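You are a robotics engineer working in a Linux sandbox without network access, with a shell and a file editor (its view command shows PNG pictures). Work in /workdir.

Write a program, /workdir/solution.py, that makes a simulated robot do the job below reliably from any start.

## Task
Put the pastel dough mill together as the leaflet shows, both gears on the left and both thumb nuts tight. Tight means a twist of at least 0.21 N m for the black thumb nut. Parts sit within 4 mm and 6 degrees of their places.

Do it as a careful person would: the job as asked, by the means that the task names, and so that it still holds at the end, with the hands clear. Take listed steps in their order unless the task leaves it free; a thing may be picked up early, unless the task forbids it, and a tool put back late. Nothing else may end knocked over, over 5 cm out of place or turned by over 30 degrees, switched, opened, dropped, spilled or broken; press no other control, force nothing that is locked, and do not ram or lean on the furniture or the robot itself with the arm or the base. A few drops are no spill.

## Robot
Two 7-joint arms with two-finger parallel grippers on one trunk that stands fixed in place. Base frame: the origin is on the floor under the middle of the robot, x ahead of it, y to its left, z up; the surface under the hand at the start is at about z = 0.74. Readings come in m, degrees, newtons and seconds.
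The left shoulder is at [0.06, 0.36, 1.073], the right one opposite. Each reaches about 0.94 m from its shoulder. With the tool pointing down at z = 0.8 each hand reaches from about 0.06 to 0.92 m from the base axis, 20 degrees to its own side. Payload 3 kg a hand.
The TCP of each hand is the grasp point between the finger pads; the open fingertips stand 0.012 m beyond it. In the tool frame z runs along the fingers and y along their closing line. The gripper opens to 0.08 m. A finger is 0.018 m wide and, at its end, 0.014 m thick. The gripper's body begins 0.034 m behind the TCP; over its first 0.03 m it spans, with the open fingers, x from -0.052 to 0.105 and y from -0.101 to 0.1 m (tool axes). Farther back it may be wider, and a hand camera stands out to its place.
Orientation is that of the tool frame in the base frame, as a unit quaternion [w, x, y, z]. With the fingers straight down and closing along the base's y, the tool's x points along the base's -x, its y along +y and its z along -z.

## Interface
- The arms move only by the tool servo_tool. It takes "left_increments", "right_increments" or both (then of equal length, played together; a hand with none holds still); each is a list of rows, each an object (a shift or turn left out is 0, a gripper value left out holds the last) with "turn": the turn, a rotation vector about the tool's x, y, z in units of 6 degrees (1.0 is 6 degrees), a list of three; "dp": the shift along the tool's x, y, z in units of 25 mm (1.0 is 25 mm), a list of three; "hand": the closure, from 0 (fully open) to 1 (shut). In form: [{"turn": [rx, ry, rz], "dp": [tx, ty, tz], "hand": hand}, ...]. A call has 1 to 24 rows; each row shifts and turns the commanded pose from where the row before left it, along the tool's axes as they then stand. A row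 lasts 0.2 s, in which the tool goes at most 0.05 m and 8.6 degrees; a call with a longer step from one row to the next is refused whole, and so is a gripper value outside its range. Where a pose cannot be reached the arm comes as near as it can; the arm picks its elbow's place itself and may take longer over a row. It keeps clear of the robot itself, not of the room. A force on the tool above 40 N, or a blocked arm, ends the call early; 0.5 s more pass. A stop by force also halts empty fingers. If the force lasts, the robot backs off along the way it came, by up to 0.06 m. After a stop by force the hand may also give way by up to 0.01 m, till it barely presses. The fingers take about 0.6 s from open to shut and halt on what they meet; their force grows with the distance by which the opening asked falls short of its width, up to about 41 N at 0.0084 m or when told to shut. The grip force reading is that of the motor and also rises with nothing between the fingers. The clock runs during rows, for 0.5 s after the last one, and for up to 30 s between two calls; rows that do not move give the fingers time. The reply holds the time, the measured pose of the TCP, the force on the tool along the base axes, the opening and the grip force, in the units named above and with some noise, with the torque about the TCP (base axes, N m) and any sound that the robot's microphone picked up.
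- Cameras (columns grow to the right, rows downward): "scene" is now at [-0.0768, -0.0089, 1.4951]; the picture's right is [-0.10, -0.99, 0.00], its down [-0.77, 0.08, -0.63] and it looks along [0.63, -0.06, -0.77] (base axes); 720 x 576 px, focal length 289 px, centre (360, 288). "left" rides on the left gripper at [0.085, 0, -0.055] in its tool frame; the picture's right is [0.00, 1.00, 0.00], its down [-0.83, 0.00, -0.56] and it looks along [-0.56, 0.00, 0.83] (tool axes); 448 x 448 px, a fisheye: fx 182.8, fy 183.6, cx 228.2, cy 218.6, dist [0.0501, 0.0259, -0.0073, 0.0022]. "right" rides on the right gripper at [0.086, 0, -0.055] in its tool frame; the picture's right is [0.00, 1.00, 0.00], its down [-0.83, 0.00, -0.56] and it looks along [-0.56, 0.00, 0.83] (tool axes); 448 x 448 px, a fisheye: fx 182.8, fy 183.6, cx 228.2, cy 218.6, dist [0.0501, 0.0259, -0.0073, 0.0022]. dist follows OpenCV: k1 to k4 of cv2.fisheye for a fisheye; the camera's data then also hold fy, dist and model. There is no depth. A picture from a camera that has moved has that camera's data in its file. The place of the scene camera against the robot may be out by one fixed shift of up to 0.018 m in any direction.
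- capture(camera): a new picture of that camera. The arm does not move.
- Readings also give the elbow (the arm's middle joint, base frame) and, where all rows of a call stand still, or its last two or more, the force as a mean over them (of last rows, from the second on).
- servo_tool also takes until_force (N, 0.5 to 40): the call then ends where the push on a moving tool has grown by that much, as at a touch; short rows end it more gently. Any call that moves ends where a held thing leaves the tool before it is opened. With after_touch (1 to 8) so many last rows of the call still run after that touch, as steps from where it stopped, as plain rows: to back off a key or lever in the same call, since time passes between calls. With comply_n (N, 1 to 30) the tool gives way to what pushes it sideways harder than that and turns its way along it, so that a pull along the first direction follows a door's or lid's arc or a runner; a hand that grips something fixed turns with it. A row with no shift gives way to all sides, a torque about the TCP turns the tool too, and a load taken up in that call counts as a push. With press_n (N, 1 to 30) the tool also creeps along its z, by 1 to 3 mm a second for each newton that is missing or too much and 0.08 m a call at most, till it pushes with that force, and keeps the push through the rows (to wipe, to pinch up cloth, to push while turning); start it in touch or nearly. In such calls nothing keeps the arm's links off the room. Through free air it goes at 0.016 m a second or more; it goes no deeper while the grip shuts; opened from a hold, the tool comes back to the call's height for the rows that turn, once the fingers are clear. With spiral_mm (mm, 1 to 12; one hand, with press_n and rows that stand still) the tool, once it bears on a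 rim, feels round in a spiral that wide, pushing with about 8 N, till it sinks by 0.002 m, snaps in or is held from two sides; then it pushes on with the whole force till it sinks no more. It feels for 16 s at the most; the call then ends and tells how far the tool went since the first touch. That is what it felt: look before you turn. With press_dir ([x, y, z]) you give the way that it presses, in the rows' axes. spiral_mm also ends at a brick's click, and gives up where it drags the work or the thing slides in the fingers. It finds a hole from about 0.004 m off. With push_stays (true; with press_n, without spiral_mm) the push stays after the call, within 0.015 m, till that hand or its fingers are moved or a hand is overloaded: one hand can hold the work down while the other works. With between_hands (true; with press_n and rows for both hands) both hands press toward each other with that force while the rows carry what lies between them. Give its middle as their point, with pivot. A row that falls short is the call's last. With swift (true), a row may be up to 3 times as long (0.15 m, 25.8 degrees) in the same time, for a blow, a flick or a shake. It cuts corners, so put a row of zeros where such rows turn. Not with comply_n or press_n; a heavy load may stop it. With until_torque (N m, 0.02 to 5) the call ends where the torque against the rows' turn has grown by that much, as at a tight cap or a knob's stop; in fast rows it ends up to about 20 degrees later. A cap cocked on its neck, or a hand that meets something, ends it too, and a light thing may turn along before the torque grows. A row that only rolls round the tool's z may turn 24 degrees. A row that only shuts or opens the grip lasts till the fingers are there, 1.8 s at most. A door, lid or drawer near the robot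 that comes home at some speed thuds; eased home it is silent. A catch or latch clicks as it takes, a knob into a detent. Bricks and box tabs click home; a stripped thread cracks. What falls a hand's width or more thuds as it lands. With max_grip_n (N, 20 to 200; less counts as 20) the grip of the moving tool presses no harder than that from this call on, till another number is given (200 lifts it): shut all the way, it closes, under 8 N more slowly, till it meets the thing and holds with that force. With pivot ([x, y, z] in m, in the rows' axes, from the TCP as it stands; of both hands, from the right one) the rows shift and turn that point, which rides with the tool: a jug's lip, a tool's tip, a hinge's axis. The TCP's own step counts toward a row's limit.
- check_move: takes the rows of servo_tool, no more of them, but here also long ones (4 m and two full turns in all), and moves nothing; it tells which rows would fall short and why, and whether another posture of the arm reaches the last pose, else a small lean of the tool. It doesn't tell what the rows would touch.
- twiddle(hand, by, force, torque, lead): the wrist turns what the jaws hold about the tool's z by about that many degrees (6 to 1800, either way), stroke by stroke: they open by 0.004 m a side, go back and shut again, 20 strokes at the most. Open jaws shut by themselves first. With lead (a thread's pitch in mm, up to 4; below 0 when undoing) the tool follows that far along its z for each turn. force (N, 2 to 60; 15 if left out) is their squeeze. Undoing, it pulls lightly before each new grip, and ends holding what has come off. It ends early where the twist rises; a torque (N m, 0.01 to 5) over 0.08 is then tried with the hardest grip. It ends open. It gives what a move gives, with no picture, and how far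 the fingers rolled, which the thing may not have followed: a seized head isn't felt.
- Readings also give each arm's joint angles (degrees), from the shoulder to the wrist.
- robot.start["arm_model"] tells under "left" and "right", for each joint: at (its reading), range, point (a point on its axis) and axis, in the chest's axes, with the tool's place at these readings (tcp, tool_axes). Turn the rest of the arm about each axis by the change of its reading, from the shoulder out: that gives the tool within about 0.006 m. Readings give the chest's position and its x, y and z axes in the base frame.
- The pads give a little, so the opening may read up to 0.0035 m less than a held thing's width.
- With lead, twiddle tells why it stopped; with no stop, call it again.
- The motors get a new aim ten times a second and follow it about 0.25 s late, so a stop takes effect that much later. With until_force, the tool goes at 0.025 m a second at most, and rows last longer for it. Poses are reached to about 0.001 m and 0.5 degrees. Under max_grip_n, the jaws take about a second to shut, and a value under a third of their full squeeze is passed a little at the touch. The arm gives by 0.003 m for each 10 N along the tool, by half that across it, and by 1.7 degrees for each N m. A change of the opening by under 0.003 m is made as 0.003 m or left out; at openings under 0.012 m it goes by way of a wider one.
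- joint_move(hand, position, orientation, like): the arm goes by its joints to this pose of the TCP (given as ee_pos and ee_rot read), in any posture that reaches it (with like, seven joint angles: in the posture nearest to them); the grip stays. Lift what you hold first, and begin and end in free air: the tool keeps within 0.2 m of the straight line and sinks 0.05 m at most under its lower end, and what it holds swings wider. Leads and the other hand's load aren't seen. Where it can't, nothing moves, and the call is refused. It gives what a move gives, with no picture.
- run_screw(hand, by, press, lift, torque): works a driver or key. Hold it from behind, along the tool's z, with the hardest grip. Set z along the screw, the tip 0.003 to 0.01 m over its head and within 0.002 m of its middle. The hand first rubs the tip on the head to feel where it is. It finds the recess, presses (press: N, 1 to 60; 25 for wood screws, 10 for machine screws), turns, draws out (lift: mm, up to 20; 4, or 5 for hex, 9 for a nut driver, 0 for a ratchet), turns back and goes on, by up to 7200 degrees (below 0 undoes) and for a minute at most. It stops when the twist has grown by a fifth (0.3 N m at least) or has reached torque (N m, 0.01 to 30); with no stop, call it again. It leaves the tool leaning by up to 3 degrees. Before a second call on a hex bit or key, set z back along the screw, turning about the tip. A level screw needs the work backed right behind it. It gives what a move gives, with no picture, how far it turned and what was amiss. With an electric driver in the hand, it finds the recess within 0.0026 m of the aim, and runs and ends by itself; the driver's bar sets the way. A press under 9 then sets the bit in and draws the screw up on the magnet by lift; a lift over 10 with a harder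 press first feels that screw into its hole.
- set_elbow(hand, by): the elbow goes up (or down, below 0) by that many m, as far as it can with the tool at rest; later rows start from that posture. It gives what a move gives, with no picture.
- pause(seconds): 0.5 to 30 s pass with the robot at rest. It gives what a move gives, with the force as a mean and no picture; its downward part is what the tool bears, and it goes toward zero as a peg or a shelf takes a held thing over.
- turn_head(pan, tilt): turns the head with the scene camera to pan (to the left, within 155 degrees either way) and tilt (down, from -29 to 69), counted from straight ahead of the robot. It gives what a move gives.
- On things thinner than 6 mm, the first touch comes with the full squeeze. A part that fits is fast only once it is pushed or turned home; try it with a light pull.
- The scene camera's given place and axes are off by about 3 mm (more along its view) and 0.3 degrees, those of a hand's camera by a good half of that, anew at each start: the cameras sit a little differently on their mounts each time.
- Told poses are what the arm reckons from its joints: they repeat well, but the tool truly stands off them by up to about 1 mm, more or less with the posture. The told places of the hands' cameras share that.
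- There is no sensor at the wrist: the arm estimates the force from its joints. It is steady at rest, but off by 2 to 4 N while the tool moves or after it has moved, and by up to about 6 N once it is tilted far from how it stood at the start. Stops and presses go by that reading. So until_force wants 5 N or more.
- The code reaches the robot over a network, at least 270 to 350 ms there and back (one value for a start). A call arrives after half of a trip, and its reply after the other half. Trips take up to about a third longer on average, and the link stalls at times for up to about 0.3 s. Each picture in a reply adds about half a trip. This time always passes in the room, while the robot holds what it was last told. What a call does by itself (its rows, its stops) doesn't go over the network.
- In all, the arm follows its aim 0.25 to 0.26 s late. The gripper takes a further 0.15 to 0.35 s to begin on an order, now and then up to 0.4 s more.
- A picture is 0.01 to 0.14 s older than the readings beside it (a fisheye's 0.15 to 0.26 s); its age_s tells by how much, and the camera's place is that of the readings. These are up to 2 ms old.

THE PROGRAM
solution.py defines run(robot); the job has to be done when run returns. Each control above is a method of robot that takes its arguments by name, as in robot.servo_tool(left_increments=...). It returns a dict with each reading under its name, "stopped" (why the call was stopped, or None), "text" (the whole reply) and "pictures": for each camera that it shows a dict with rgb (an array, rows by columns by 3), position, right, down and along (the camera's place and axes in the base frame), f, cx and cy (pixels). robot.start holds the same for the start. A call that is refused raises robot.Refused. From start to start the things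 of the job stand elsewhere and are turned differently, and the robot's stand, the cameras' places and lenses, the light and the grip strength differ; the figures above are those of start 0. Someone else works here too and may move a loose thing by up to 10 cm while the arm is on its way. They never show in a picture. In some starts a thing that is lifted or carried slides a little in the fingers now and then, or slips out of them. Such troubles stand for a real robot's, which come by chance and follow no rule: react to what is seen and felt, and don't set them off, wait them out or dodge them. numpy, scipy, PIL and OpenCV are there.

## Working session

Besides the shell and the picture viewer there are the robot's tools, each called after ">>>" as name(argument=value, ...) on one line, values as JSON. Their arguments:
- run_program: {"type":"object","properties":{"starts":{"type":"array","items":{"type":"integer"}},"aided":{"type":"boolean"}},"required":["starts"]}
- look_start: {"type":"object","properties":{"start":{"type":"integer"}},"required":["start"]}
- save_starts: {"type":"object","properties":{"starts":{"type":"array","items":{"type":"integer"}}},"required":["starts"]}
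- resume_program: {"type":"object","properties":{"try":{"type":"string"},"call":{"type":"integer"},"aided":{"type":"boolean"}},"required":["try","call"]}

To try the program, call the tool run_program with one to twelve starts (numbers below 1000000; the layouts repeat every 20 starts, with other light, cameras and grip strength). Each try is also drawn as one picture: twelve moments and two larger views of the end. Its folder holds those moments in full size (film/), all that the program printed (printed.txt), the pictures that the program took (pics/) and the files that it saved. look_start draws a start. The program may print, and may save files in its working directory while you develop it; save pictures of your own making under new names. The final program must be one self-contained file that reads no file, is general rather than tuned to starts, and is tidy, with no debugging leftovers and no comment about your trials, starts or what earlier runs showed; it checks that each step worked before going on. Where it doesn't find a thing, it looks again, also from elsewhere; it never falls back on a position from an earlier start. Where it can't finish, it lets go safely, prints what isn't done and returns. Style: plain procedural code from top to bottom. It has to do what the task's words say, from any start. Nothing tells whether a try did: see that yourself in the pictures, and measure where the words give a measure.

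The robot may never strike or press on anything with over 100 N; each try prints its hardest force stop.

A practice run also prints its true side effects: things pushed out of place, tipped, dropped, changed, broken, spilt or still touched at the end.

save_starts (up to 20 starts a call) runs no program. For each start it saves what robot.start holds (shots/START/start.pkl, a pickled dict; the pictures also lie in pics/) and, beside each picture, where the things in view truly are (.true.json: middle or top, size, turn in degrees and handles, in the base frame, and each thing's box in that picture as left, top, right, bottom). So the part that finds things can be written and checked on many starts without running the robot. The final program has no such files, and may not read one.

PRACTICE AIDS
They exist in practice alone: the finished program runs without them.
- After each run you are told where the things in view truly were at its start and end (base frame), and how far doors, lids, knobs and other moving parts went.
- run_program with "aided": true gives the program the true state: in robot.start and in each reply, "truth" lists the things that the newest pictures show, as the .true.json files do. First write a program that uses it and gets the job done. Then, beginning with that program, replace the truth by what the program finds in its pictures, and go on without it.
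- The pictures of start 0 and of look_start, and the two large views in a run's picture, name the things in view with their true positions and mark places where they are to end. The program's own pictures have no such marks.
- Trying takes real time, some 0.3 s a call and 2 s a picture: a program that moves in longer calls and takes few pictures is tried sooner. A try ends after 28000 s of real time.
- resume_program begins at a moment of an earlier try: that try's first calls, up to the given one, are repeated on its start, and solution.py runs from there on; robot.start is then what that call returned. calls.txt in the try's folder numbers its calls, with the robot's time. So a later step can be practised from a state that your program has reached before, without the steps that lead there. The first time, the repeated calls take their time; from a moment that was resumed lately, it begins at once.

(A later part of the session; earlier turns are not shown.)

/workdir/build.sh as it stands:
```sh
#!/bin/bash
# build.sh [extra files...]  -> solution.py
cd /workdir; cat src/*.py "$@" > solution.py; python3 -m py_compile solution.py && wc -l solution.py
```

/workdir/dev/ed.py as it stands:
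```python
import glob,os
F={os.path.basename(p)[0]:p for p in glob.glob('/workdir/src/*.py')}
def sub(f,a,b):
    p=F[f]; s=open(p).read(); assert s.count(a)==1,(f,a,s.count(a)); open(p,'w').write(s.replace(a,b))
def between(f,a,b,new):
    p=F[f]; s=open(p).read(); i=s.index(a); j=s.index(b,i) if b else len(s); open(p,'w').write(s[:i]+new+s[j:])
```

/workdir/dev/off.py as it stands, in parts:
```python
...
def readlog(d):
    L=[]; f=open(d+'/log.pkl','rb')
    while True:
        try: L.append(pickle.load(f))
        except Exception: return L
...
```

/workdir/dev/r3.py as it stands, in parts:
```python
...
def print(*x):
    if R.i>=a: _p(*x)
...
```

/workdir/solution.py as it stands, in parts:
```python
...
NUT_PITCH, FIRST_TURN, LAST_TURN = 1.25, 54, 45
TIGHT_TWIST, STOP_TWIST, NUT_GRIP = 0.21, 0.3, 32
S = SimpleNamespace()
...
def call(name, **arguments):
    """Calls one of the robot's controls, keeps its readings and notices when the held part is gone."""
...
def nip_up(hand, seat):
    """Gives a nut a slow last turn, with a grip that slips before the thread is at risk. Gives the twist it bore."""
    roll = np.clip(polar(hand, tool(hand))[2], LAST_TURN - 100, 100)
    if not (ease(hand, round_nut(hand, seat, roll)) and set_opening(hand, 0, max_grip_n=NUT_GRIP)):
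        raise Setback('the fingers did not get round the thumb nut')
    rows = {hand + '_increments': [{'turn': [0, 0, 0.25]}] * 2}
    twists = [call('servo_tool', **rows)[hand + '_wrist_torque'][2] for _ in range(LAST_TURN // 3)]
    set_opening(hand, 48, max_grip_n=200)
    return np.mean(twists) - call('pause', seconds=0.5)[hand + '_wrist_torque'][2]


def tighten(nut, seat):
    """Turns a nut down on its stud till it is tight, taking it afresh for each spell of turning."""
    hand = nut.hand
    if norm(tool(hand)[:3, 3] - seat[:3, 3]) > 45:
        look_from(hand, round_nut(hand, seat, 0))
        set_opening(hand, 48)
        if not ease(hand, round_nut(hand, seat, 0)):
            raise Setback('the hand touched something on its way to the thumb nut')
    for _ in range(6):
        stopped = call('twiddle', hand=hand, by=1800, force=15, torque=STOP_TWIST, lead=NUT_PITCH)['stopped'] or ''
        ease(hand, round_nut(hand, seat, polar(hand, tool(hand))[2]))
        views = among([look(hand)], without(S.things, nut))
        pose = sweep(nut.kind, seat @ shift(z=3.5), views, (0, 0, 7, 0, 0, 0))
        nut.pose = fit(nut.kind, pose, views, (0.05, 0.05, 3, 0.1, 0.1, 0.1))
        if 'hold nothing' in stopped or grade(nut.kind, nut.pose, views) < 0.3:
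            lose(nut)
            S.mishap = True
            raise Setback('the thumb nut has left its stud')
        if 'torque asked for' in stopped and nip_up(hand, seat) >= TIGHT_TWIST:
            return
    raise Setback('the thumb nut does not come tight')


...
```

>>> run_program(starts=[58,62,33,20,25,108,23,65], aided=true)

```text
start 58: the program ran to its end; ended at 1018 s after 356 calls; force stops 0; side effects: none; picture: runs/030_start58/film.png
truly, at the start (base frame, m): flour pan middle [0.582, 0.177, 0.751], turned -120.0 degrees; bottom bearing middle [0.603, -0.11, 0.751], turned 123.0 degrees; bottom bearing middle [0.565, 0.002, 0.751], turned -71.0 degrees; hand wheel roller middle [0.676, -0.247, 0.769], turned -9.0 degrees; spacer block middle [0.474, 0.26, 0.761], turned 88.0 degrees; spacer block middle [0.345, 0.106, 0.761], turned 132.0 degrees; plain roller middle [0.401, -0.261, 0.78], turned -87.0 degrees; top bearing middle [0.342, 0.253, 0.761], turned 175.0 degrees; top bearing middle [0.409, 0.265, 0.761], turned -9.0 degrees; top plate middle [0.286, -0.035, 0.758], turned -110.0 degrees; black thumb nut middle [0.323, -0.254, 0.752], turned 86.0 degrees; black thumb nut middle [0.318, -0.381, 0.752], turned -91.0 degrees; roller rest middle [0.441, -0.265, 0.761], turned -87.0 degrees; leaflet middle [0.761, 0.239, 0.873], turned -93.0 degrees
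truly, at the end (base frame, m): flour pan middle [0.582, 0.177, 0.751], turned -120.0 degrees; bottom bearing middle [0.603, -0.11, 0.751], turned 123.0 degrees; bottom bearing middle [0.565, 0.002, 0.751], turned -71.0 degrees; hand wheel roller middle [0.676, -0.247, 0.769], turned -9.0 degrees; spacer block middle [0.474, 0.26, 0.761], turned 88.0 degrees; spacer block middle [0.345, 0.106, 0.761], turned 132.0 degrees; plain roller middle [0.401, -0.261, 0.78], turned -87.0 degrees; top bearing middle [0.342, 0.253, 0.761], turned 175.0 degrees; top bearing middle [0.409, 0.265, 0.761], turned -9.0 degrees; top plate middle [0.458, -0.05, 0.872], turned -90.0 degrees; black thumb nut middle [0.436, 0.025, 0.888], turned -123.0 degrees; black thumb nut middle [0.48, -0.125, 0.888], turned -34.0 degrees
left first stop 6 loose -54 free twist 0.09 | 0.08:0 0.08:0 0.14:2 0.21:4 0.30:4 nip:5(0.19) nip:6(0.31)
At 584 s, the thumb nut slipped out of the fingers.
right first stop 1 loose -40 free twist 0.13 | 0.08:0 0.08:0 0.14:0 0.21:0 0.30:0 nip:1(0.26) nip:2(0.12)
The mill is together.
real 1129 cpu 45

start 62: the program ran to its end; ended at 986 s after 320 calls; force stops 0; side effects: none; picture: runs/030_start62/film.png
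truly, at the start (base frame, m): flour pan middle [0.514, 0.334, 0.751], turned 178.0 degrees; bottom bearing middle [0.379, 0.086, 0.751], turned -148.0 degrees; bottom bearing middle [0.516, 0.177, 0.751], turned 80.0 degrees; hand wheel roller middle [0.679, -0.29, 0.773], turned 173.0 degrees; spacer block middle [0.611, 0.124, 0.761], turned 120.0 degrees; spacer block middle [0.331, 0.302, 0.761], turned -86.0 degrees; plain roller middle [0.516, -0.236, 0.78], turned -111.0 degrees; top bearing middle [0.501, 0.251, 0.761], turned 100.0 degrees; top bearing middle [0.313, 0.239, 0.761], turned -15.0 degrees; top plate middle [0.382, -0.119, 0.758], turned -85.0 degrees; black thumb nut middle [0.395, -0.254, 0.752], turned 141.0 degrees; black thumb nut middle [0.307, -0.26, 0.752], turned 155.0 degrees; roller rest middle [0.551, -0.256, 0.761], turned -111.0 degrees; wooden rest middle [0.382, -0.119, 0.747], turned -85.0 degrees; leaflet middle [0.83, 0.277, 0.873], turned -84.0 degrees
truly, at the end (base frame, m): flour pan middle [0.514, 0.334, 0.751], turned 178.0 degrees; bottom bearing middle [0.379, 0.086, 0.751], turned -148.0 degrees; bottom bearing middle [0.516, 0.177, 0.751], turned 80.0 degrees; hand wheel roller middle [0.679, -0.29, 0.773], turned 173.0 degrees; spacer block middle [0.611, 0.124, 0.761], turned 120.0 degrees; spacer block middle [0.331, 0.302, 0.761], turned -86.0 degrees; plain roller middle [0.516, -0.236, 0.78], turned -111.0 degrees; top bearing middle [0.501, 0.251, 0.761], turned 100.0 degrees; top bearing middle [0.313, 0.239, 0.761], turned -15.0 degrees; top plate middle [0.508, 0.0, 0.872], turned -90.0 degrees; black thumb nut middle [0.486, 0.075, 0.888], turned 171.0 degrees; black thumb nut middle [0.53, -0.075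, 0.888], turned -75.0 degrees
left first stop 7 loose -65 free twist 0.07 | 0.08:0 0.08:0 0.14:1 0.21:3 0.30:3 nip:8(0.19) nip:9(0.22)
At 561 s, the fingers did not get the thumb nut as planned.
left first stop 8 loose -59 free twist 0.12 | 0.08:-1 0.08:0 0.14:7 0.21:9 0.30:10 nip:11(0.12) nip:12(0.18)
The mill is together.
real 1063 cpu 37

start 33: the program ran to its end; ended at 962 s after 303 calls; force stops 0; side effects: none; picture: runs/030_start33/film.png
truly, at the start (base frame, m): flour pan middle [0.507, 0.357, 0.751], turned 90.0 degrees; bottom bearing middle [0.686, -0.1, 0.751], turned 62.0 degrees; bottom bearing middle [0.363, 0.146, 0.751], turned 68.0 degrees; hand wheel roller middle [0.67, -0.267, 0.769], turned 75.0 degrees; spacer block middle [0.557, 0.186, 0.761], turned 114.0 degrees; spacer block middle [0.531, 0.105, 0.761], turned 158.0 degrees; plain roller middle [0.466, -0.322, 0.78], turned -81.0 degrees; top bearing middle [0.339, 0.05, 0.761], turned 14.0 degrees; top bearing middle [0.643, 0.068, 0.761], turned 53.0 degrees; top plate middle [0.419, -0.05, 0.758], turned -100.0 degrees; black thumb nut middle [0.39, -0.355, 0.752], turned -52.0 degrees; black thumb nut middle [0.369, -0.436, 0.752], turned -137.0 degrees; roller rest middle [0.506, -0.322, 0.761], turned -81.0 degrees; leaflet middle [0.801, 0.213, 0.873], turned -92.0 degrees; wooden rest middle [0.419, -0.05, 0.747], turned -100.0 degrees
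truly, at the end (base frame, m): flour pan middle [0.507, 0.357, 0.751], turned 90.0 degrees; bottom bearing middle [0.686, -0.1, 0.751], turned 62.0 degrees; bottom bearing middle [0.363, 0.146, 0.751], turned 68.0 degrees; hand wheel roller middle [0.67, -0.267, 0.769], turned 75.0 degrees; spacer block middle [0.557, 0.186, 0.761], turned 114.0 degrees; spacer block middle [0.531, 0.105, 0.761], turned 158.0 degrees; plain roller middle [0.466, -0.322, 0.78], turned -81.0 degrees; top bearing middle [0.339, 0.05, 0.761], turned 14.0 degrees; top bearing middle [0.643, 0.068, 0.761], turned 53.0 degrees; top plate middle [0.559, -0.1, 0.872], turned -90.0 degrees; black thumb nut middle [0.536, -0.025, 0.888], turned 124.0 degrees; black thumb nut middle [0.58, -0.175, 0.888], turned 126.0 degrees
right first stop 0 loose -1 free twist 0.08 | 0.08:0 0.08:0 0.14:0 0.21:0 0.30:0 nip:1(0.24) nip:2(0.19)
right first stop 14 loose -64 free twist -0.04 | 0.08:-1 0.08:0 0.14:7 0.21:8 0.30:17 nip:19(0.22) nip:20(0.20)
The mill is together.
real 1063 cpu 35

start 20: the program ran to its end; ended at 965 s after 315 calls; force stops 0; side effects: none; picture: runs/030_start20/film.png
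truly, at the start (base frame, m): flour pan middle [0.372, 0.304, 0.751], turned -85.0 degrees; bottom bearing middle [0.49, 0.195, 0.751], turned 35.0 degrees; bottom bearing middle [0.546, 0.167, 0.751], turned 28.0 degrees; hand wheel roller middle [0.667, -0.099, 0.769], turned 97.0 degrees; spacer block middle [0.401, 0.182, 0.761], turned -156.0 degrees; spacer block middle [0.521, 0.374, 0.761], turned -116.0 degrees; plain roller middle [0.471, -0.294, 0.78], turned -78.0 degrees; top bearing middle [0.632, 0.18, 0.761], turned -107.0 degrees; top bearing middle [0.599, 0.286, 0.761], turned 8.0 degrees; top plate middle [0.429, -0.052, 0.758], turned -91.0 degrees; black thumb nut middle [0.391, -0.19, 0.752], turned -162.0 degrees; black thumb nut middle [0.369, -0.409, 0.752], turned -163.0 degrees; roller rest middle [0.512, -0.293, 0.761], turned -78.0 degrees; leaflet middle [0.797, 0.286, 0.873], turned -94.0 degrees; wooden rest middle [0.429, -0.052, 0.747], turned -91.0 degrees
truly, at the end (base frame, m): flour pan middle [0.372, 0.304, 0.751], turned -85.0 degrees; bottom bearing middle [0.49, 0.195, 0.751], turned 35.0 degrees; bottom bearing middle [0.546, 0.167, 0.751], turned 28.0 degrees; hand wheel roller middle [0.667, -0.099, 0.769], turned 97.0 degrees; spacer block middle [0.401, 0.182, 0.761], turned -156.0 degrees; spacer block middle [0.521, 0.374, 0.761], turned -116.0 degrees; plain roller middle [0.471, -0.294, 0.78], turned -78.0 degrees; top bearing middle [0.632, 0.18, 0.761], turned -107.0 degrees; top bearing middle [0.599, 0.286, 0.761], turned 8.0 degrees; top plate middle [0.558, -0.05, 0.872], turned -90.0 degrees; black thumb nut middle [0.536, 0.025, 0.888], turned -102.0 degrees; black thumb nut middle [0.58, -0.125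, 0.888], turned 79.0 degrees
left first stop 10 loose -74 free twist -0.11 | 0.08:-1 0.08:0 0.14:-1 0.21:3 0.30:7 nip:11(0.25) nip:12(0.22)
At 571 s, not everything lies where it was seen.
right first stop 9 loose -63 free twist 0.06 | 0.08:-2 0.08:0 0.14:1 0.21:5 0.30:9 nip:11(0.21) nip:12(0.27)
The mill is together.
real 1036 cpu 36

start 25: the program ran to its end; ended at 1059 s after 345 calls; force stops 0; side effects: none; picture: runs/030_start25/film.png
truly, at the start (base frame, m): flour pan middle [0.5, 0.249, 0.751], turned 178.0 degrees; bottom bearing middle [0.399, 0.362, 0.751], turned 27.0 degrees; bottom bearing middle [0.526, 0.449, 0.751], turned 129.0 degrees; hand wheel roller middle [0.626, -0.039, 0.769], turned 41.0 degrees; spacer block middle [0.342, 0.372, 0.761], turned -20.0 degrees; spacer block middle [0.367, 0.184, 0.761], turned -80.0 degrees; plain roller middle [0.403, -0.244, 0.78], turned -83.0 degrees; top bearing middle [0.382, 0.236, 0.761], turned -131.0 degrees; top bearing middle [0.64, 0.285, 0.761], turned 27.0 degrees; top plate middle [0.367, 0.035, 0.758], turned -91.0 degrees; black thumb nut middle [0.291, -0.085, 0.752], turned 3.0 degrees; black thumb nut middle [0.31, -0.162, 0.752], turned -60.0 degrees; leaflet middle [0.824, 0.336, 0.873], turned -101.0 degrees; roller rest middle [0.444, -0.246, 0.761], turned -83.0 degrees; wooden rest middle [0.367, 0.035, 0.747], turned -91.0 degrees
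truly, at the end (base frame, m): flour pan middle [0.5, 0.249, 0.751], turned 178.0 degrees; bottom bearing middle [0.399, 0.362, 0.751], turned 27.0 degrees; bottom bearing middle [0.526, 0.449, 0.751], turned 129.0 degrees; hand wheel roller middle [0.626, -0.039, 0.769], turned 41.0 degrees; spacer block middle [0.342, 0.372, 0.761], turned -20.0 degrees; spacer block middle [0.367, 0.184, 0.761], turned -80.0 degrees; plain roller middle [0.403, -0.244, 0.78], turned -83.0 degrees; top bearing middle [0.382, 0.236, 0.761], turned -131.0 degrees; top bearing middle [0.64, 0.285, 0.761], turned 27.0 degrees; top plate middle [0.509, 0.05, 0.872], turned -90.0 degrees; black thumb nut middle [0.486, 0.125, 0.888], turned 73.0 degrees; black thumb nut middle [0.53, -0.025, 0.888], turned 138.0 degrees
At 129 s, the top plate slipped out of the fingers.
right first stop 4 loose -86 free twist 0.07 | 0.08:6 0.08:0 0.14:1 0.21:5 0.30:9 nip:19(0.32) nip:20(0.26)
At 630 s, the thumb nut slipped out of the fingers.
left first stop 7 loose -61 free twist -0.05 | 0.08:-6 0.08:0 0.14:0 0.21:3 0.30:7 nip:11(0.39) nip:12(0.33)
The mill is together.
real 1136 cpu 44

start 108: the program ran to its end; ended at 996 s after 323 calls; force stops 0; side effects: none; picture: runs/030_start108/film.png
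truly, at the start (base frame, m): flour pan middle [0.736, 0.403, 0.751], turned -37.0 degrees; bottom bearing middle [0.616, 0.481, 0.751], turned 93.0 degrees; bottom bearing middle [0.738, -0.03, 0.751], turned 34.0 degrees; hand wheel roller middle [0.712, -0.195, 0.78], turned -83.0 degrees; spacer block middle [0.411, 0.235, 0.761], turned 51.0 degrees; spacer block middle [0.59, 0.225, 0.761], turned -147.0 degrees; plain roller middle [0.629, -0.182, 0.78], turned -83.0 degrees; top bearing middle [0.66, 0.228, 0.761], turned -53.0 degrees; top bearing middle [0.427, 0.334, 0.761], turned -80.0 degrees; top plate middle [0.439, 0.024, 0.758], turned -80.0 degrees; black thumb nut middle [0.511, -0.149, 0.752], turned 81.0 degrees; black thumb nut middle [0.458, -0.239, 0.752], turned 72.0 degrees; roller rest middle [0.67, -0.184, 0.761], turned -83.0 degrees; wooden rest middle [0.439, 0.024, 0.747], turned -80.0 degrees
truly, at the end (base frame, m): flour pan middle [0.736, 0.403, 0.751], turned -37.0 degrees; bottom bearing middle [0.616, 0.481, 0.751], turned 93.0 degrees; hand wheel roller middle [0.712, -0.195, 0.78], turned -83.0 degrees; spacer block middle [0.411, 0.235, 0.761], turned 51.0 degrees; spacer block middle [0.59, 0.225, 0.761], turned -147.0 degrees; plain roller middle [0.629, -0.182, 0.78], turned -83.0 degrees; top bearing middle [0.66, 0.228, 0.761], turned -53.0 degrees; top bearing middle [0.427, 0.334, 0.761], turned -80.0 degrees; top plate middle [0.608, 0.05, 0.872], turned -90.0 degrees; black thumb nut middle [0.586, 0.125, 0.888], turned -150.0 degrees; black thumb nut middle [0.63, -0.025, 0.888], turned 130.0 degrees
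left first stop 9 loose -81 free twist -0.02 | 0.08:-1 0.08:0 0.14:3 0.21:6 0.30:9 nip:16(0.38) nip:17(0.36)
At 578 s, the fingers did not get the thumb nut as planned.
right first stop 9 loose -74 free twist 0.15 | 0.08:-5 0.08:0 0.14:1 0.21:3 0.30:7 nip:16(0.30) nip:17(0.35)
The mill is together.
real 1124 cpu 37

start 23: the program ran to its end; ended at 996 s after 300 calls; force stops 0; side effects: none; picture: runs/030_start23/film.png
truly, at the start (base frame, m): flour pan middle [0.501, 0.368, 0.751], turned -82.0 degrees; bottom bearing middle [0.592, -0.118, 0.751], turned 179.0 degrees; bottom bearing middle [0.62, 0.282, 0.751], turned -67.0 degrees; hand wheel roller middle [0.609, -0.281, 0.777], turned 58.0 degrees; spacer block middle [0.33, 0.171, 0.761], turned -118.0 degrees; spacer block middle [0.511, 0.202, 0.761], turned 177.0 degrees; plain roller middle [0.453, -0.273, 0.78], turned -89.0 degrees; top bearing middle [0.652, -0.06, 0.761], turned 80.0 degrees; top bearing middle [0.437, 0.255, 0.761], turned 25.0 degrees; top plate middle [0.377, 0.039, 0.758], turned -81.0 degrees; black thumb nut middle [0.347, -0.161, 0.752], turned -141.0 degrees; black thumb nut middle [0.384, -0.284, 0.752], turned -55.0 degrees; roller rest middle [0.493, -0.279, 0.761], turned -89.0 degrees; leaflet middle [0.802, 0.208, 0.873], turned -91.0 degrees; wooden rest middle [0.377, 0.039, 0.747], turned -81.0 degrees
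truly, at the end (base frame, m): flour pan middle [0.501, 0.368, 0.751], turned -82.0 degrees; bottom bearing middle [0.592, -0.118, 0.751], turned 179.0 degrees; bottom bearing middle [0.62, 0.282, 0.751], turned -67.0 degrees; hand wheel roller middle [0.609, -0.281, 0.777], turned 58.0 degrees; spacer block middle [0.33, 0.171, 0.761], turned -118.0 degrees; spacer block middle [0.511, 0.202, 0.761], turned 177.0 degrees; plain roller middle [0.453, -0.273, 0.78], turned -89.0 degrees; top bearing middle [0.652, -0.06, 0.761], turned 80.0 degrees; top bearing middle [0.437, 0.255, 0.761], turned 25.0 degrees; top plate middle [0.507, -0.001, 0.872], turned -90.0 degrees; black thumb nut middle [0.486, 0.075, 0.888], turned -15.0 degrees; black thumb nut middle [0.53, -0.075, 0.888], turned 87.0 degrees
left first stop 14 loose -76 free twist 0.01 | 0.08:-1 0.08:0 0.14:7 0.21:8 0.30!:16 nip:18(0.15) nip:20(0.29)
left first stop 8 loose -75 free twist 0.00 | 0.08:-1 0.08:0 0.14:1 0.21:3 0.30:9 nip:14(0.34) nip:16(0.27)
The mill is together.
real 1091 cpu 35

start 65: the program ran to its end; ended at 1021 s after 321 calls; force stops 0; side effects: none; picture: runs/030_start65/film.png
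truly, at the start (base frame, m): flour pan middle [0.499, 0.249, 0.751], turned 178.0 degrees; bottom bearing middle [0.399, 0.362, 0.751], turned 27.0 degrees; bottom bearing middle [0.525, 0.45, 0.751], turned 129.0 degrees; hand wheel roller middle [0.626, -0.038, 0.769], turned 41.0 degrees; spacer block middle [0.342, 0.372, 0.761], turned -20.0 degrees; spacer block middle [0.367, 0.184, 0.761], turned -80.0 degrees; plain roller middle [0.403, -0.244, 0.78], turned -83.0 degrees; top bearing middle [0.382, 0.236, 0.761], turned -131.0 degrees; top bearing middle [0.64, 0.285, 0.761], turned 27.0 degrees; top plate middle [0.367, 0.035, 0.758], turned -91.0 degrees; black thumb nut middle [0.291, -0.085, 0.752], turned 3.0 degrees; black thumb nut middle [0.31, -0.162, 0.752], turned -60.0 degrees; roller rest middle [0.444, -0.246, 0.761], turned -83.0 degrees
truly, at the end (base frame, m): flour pan middle [0.499, 0.249, 0.751], turned 178.0 degrees; bottom bearing middle [0.399, 0.362, 0.751], turned 27.0 degrees; bottom bearing middle [0.525, 0.45, 0.751], turned 129.0 degrees; hand wheel roller middle [0.626, -0.038, 0.769], turned 41.0 degrees; spacer block middle [0.342, 0.372, 0.761], turned -20.0 degrees; spacer block middle [0.367, 0.184, 0.761], turned -80.0 degrees; plain roller middle [0.403, -0.244, 0.78], turned -83.0 degrees; top bearing middle [0.382, 0.236, 0.761], turned -131.0 degrees; top bearing middle [0.64, 0.285, 0.761], turned 27.0 degrees; top plate middle [0.507, 0.05, 0.872], turned -90.0 degrees; black thumb nut middle [0.486, 0.125, 0.888], turned -176.0 degrees; black thumb nut middle [0.53, -0.025, 0.888], turned 63.0 degrees
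left first stop 9 loose -81 free twist -0.06 | 0.08:0 0.08:0 0.14:1 0.21:7 0.30:8 nip:14(0.41) nip:15(0.21)
At 591 s, the thumb nut slipped out of the fingers.
left first stop 7 loose -83 free twist 0.06 | 0.08:-7 0.08:0 0.14:0 0.21:1 0.30:7 nip:16(0.32) nip:18(0.34)
The mill is together.
real 1105 cpu 38
```

```bash
cd /workdir && ./build.sh
```

```text
1505 solution.py
```

```bash
cd /workdir
cat > /tmp/q.py <<'EOF'
exec(open('/workdir/dev/off.py').read())
for d in sys.argv[1:]:
    L=readlog(d); cur=[]; k0=0
    for i,(n,k,r) in enumerate(L):
        if isinstance(r,str): continue
        h=next((x[:-11] for x in k if x.endswith('_increments')),None)
        if n=='servo_tool' and k[h+'_increments']==[{'turn':[0,0,0.25]}]*2:
            if not cur: before=L[i-2][2][h+'_wrist_torque'][2]
            cur.append(r[h+'_wrist_torque'][2]); hh=h; ff=r[h+'_finger_force']
        elif n=='pause' and cur:
            z=r[hh+'_wrist_torque'][2]
            print(d[-3:],'free ' if k0%3==0 else 'tight','%2.0fN'%ff,'z0 %3.0f z1 %3.0f |'%(before*100,z*100),*['%3.0f'%(100*(t-z)) for t in cur]); cur=[]; k0+=1
EOF
python3 /tmp/q.py runs/030_start{58,62,33,20,25,108,23,65}
```

```text
t58 free  20N z0 -30 z1 -13 |  -6   1 -12  -9  -1  10  10  19  22  19  16  17   6  19  18
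t58 tight 20N z0   3 z1  -5 |  33  28  16  12  21  15  23   3   5 -12  45  32  19  21  25
t58 tight 20N z0  -8 z1 -21 |  28  34  35  24  21  41  39  49  33  15  41  31  27  20  24
t58 free  20N z0  -4 z1   5 |  -6  -5  -7   2  11  -4  -2   3  16  21  16  31  52  41  28
t58 tight 20N z0 -18 z1   0 |  34  32  20  31  23  19  22  17  17  34  36  30  39  13  24
t58 tight 20N z0  -1 z1  -1 |  23   9  -4   0  30  18  30  29  -4   9   1  11   7   3  11
t62 free  21N z0  -3 z1 -13 |   2  12   3   5  17   8   9  -2  22   3  14   6   7  -2   3
t62 tight 21N z0  -6 z1   1 |  24  42  24  22  12   5   9  12  -7   4  23  27  31  36  23
t62 tight 21N z0 -12 z1 -10 |  30  17  23  12  18  -1  25  43  31  36  30  26  21  13  12
t62 free  21N z0  -9 z1 -20 |  13   9   7  21  11  18  19   6  20  10  13   6  13   3   7
t62 tight 21N z0 -11 z1   1 | -27  29  22  27  12  26   7   4 -10   1  -4  34  18  18  30
t62 tight 21N z0  -6 z1  -5 |  11  20  16  40  31  20  19  20   9   3  -2  13  14  36  27
t33 free  21N z0  -2 z1  19 | -10 -35  17  37  18  15  13   7   4  -3  -8 -10  24  27  29
t33 tight 21N z0   0 z1   5 |  39  41  22  21  22  -1  29  25  -3  27  50  26  36   1  19
t33 tight 20N z0  -2 z1   2 |   9   3  13  21   1  55  53  40  21   9  12  12  10  12  12
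t33 free  21N z0   3 z1   7 |  -6  -6   2   0  -8   8   8  -8 -18  -5  -3 -10  -6  -5   1
t33 tight 21N z0  -6 z1   6 |  34  28  18  24  25  16  14   8   3  12  31  26  32  33  25
t33 tight 20N z0   5 z1   6 |  18  14  14   8   7  30  32  19  31  34  24  14  18  19  24
t20 free  22N z0  11 z1  16 | -14  -4 -20 -20 -20  -8 -12 -15 -11  -9  -4 -12 -12 -13   4
t20 tight 22N z0   4 z1  -2 |  37  49  40  28  20  18  17   7   0   8  10  48  39  34  22
t20 tight 22N z0  -7 z1  -4 |   8   8  14  33  44  49  22  37  20  11  12   7  -1  28  41
t20 free  22N z0   9 z1  11 |   7   2   4  12   2  -2  -2   3   9  16  10   8  10   3   1
t20 tight 22N z0  17 z1  22 |  37  25  37  25   9  16   4   4  -8  12  45  42  23  23  23
t20 tight 22N z0  24 z1   5 |  40  30   9   6  21  46  50  51  42  27  32  13  32  19 -12
t25 free  26N z0  -3 z1 -13 |  10  12  14   8   9   8  11   9   4   4   5   7   3   2   4
t25 tight 25N z0   0 z1  -7 |  49  43  63  65  39  38  25  27   2  17  13   1  28  22  49
t25 tight 25N z0 -10 z1  -5 |  21  31  28  35  29  15  16  25  39  41  22  35  28  10  12
t25 free  25N z0   3 z1  10 |  -4 -10 -14  -8  18   5  -8  -3  -3   6 -15 -13 -11 -10  -4
t25 tight 25N z0  11 z1   2 |  43  59  61  56  59  44  46  30  27  20   0  23  32  45  47
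t25 tight 25N z0   6 z1   2 |  11  31  58  45  23  29  35  36  33  29  25  24  41  30  43
108 free  31N z0   5 z1   6 |  -5  -3 -10   7  -7   1   6   9   3  -2  -4  -5  -7  -6 -10
108 tight 31N z0   2 z1   1 |  52  53  63  50  26  37  26  22  20  18  19  38  62  36  43
108 tight 31N z0   6 z1  -5 |  17   9  32  47  56  50  37  36  37  31  17  22  27  59  59
108 free  30N z0  20 z1  -3 |  23  29  21  26  18  21  14  14  11   7  10   8   7   8   2
108 tight 31N z0   5 z1  10 |  31  36  33  39  41  34  41  27  13   4  16  11  31  47  44
108 tight 31N z0  14 z1   5 |  53  47  43  40  29  25  13  39  50  49  34  38  18  29  15
t23 free  31N z0   7 z1  -1 |  -6  -1   2  -2   7  -1   4   2   9  -3  -4  -2   2   9   2
t23 tight 26N z0   5 z1   4 |   6   1  -7  22  37  32  20  18  14  15  23   8   5  -6  34
t23 tight 27N z0   3 z1  -4 |  26  22  27   8  48  58  53  47  45  20  31  14  10  -1  25
t23 free  30N z0   5 z1   4 |  -5  -4  -3 -14   2  11  -4  -7  -5   1   7   9  12   5   2
t23 tight 32N z0  10 z1   3 |  33  48  37  25  32  26   8  25  39  38  61  46  52  23  23
t23 tight 30N z0  -4 z1   2 |  33  13  12  16  35  36  43  47  39  15  34  28  19   7  29
t65 free  28N z0  -9 z1  -4 | -14  -2   4  -7 -20   3 -14  -9  -2   5  -9 -11 -10  -4   1
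t65 tight 26N z0   3 z1 -17 |  59  61  64  48  53  32  34  40  26  21   7  40  47  45  31
t65 tight 26N z0 -12 z1  -8 |   4  20  15  31  -4  10  32  41  50  36  38  18  16  -3  10
t65 free  30N z0 -17 z1 -10 |  -2 -10  13   3  -1  19  -4  12  10   4   7  18  14   6   3
t65 tight 24N z0 -17 z1  -8 |  57  41  53  55  35  42  34  16  36  -2   3  18   4  42  47
t65 tight 28N z0   1 z1  -7 |  26  42  47  40  29  26  -1  34  34  54  52  39  23  36  27
```

```bash
cd /workdir && python3 - <<'EOF'
exec(open('/workdir/dev/ed.py').read())
sub('a',"0.21, 0.3, 32","0.21, 0.3, 30")
sub('h','''    """Gives a nut a slow last turn, with a grip that slips before the thread is at risk. Gives the twist it bore."""
''','''    """Gives a nut a slow last turn, with a grip that slips before the thread is at risk. Tells the greatest twist
    that the nut bore over three readings on end."""
''')
sub('h','''    return np.mean(twists) - call('pause', seconds=0.5)[hand + '_wrist_torque'][2]
''','''    unloaded = call('pause', seconds=0.5)[hand + '_wrist_torque'][2]
    return np.convolve(twists, np.ones(3) / 3, 'valid').max() - unloaded
''')
sub('h','''        if 'torque asked for' in stopped and nip_up(hand, seat) >= TIGHT_TWIST:
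            return
''','''        twist = nip_up(hand, seat) if 'torque asked for' in stopped else 0
        if twist >= TIGHT_TWIST:
            print('The thumb nut bears a twist of %.2f N m.' % twist)
            return
''')
sub('h',"    for _ in range(6):\n        stopped","    for _ in range(8):\n        stopped")
EOF
./build.sh && awk 'length>120' solution.py; python3 -c "import solution" && cp solution.py old/solution_031.py; grep -n "def nip_up" -A40 solution.py
```

```text
1509 solution.py
1322:def nip_up(hand, seat):
1323-    """Gives a nut a slow last turn, with a grip that slips before the thread is at risk. Tells the greatest twist
1324-    that the nut bore over three readings on end."""
1325-    roll = np.clip(polar(hand, tool(hand))[2], LAST_TURN - 100, 100)
1326-    if not (ease(hand, round_nut(hand, seat, roll)) and set_opening(hand, 0, max_grip_n=NUT_GRIP)):
1327-        raise Setback('the fingers did not get round the thumb nut')
1328-    rows = {hand + '_increments': [{'turn': [0, 0, 0.25]}] * 2}
1329-    twists = [call('servo_tool', **rows)[hand + '_wrist_torque'][2] for _ in range(LAST_TURN // 3)]
1330-    set_opening(hand, 48, max_grip_n=200)
1331-    unloaded = call('pause', seconds=0.5)[hand + '_wrist_torque'][2]
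1332-    return np.convolve(twists, np.ones(3) / 3, 'valid').max() - unloaded
1333-
1334-
1335-def tighten(nut, seat):
1336-    """Turns a nut down on its stud till it is tight, taking it afresh for each spell of turning."""
1337-    hand = nut.hand
1338-    if norm(tool(hand)[:3, 3] - seat[:3, 3]) > 45:
1339-        look_from(hand, round_nut(hand, seat, 0))
1340-        set_opening(hand, 48)
1341-        if not ease(hand, round_nut(hand, seat, 0)):
1342-            raise Setback('the hand touched something on its way to the thumb nut')
1343-    for _ in range(8):
1344-        stopped = call('twiddle', hand=hand, by=1800, force=15, torque=STOP_TWIST, lead=NUT_PITCH)['stopped'] or ''
1345-        ease(hand, round_nut(hand, seat, polar(hand, tool(hand))[2]))
1346-        views = among([look(hand)], without(S.things, nut))
1347-        pose = sweep(nut.kind, seat @ shift(z=3.5), views, (0, 0, 7, 0, 0, 0))
1348-        nut.pose = fit(nut.kind, pose, views, (0.05, 0.05, 3, 0.1, 0.1, 0.1))
1349-        if 'hold nothing' in stopped or grade(nut.kind, nut.pose, views) < 0.3:
1350-            lose(nut)
1351-            S.mishap = True
1352-            raise Setback('the thumb nut has left its stud')
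1353-        twist = nip_up(hand, seat) if 'torque asked for' in stopped else 0
1354-        if twist >= TIGHT_TWIST:
1355-            print('The thumb nut bears a twist of %.2f N m.' % twist)
1356-            return
1357-    raise Setback('the thumb nut does not come tight')
1358-
1359-
1360-def check_seat(part, seat):
1361-    """Looks at a part from all round to see that it sits in its seat."""
1362-    views = among(look_round(part.hand, seat[:3, 3], 170), without(S.things, part))
```

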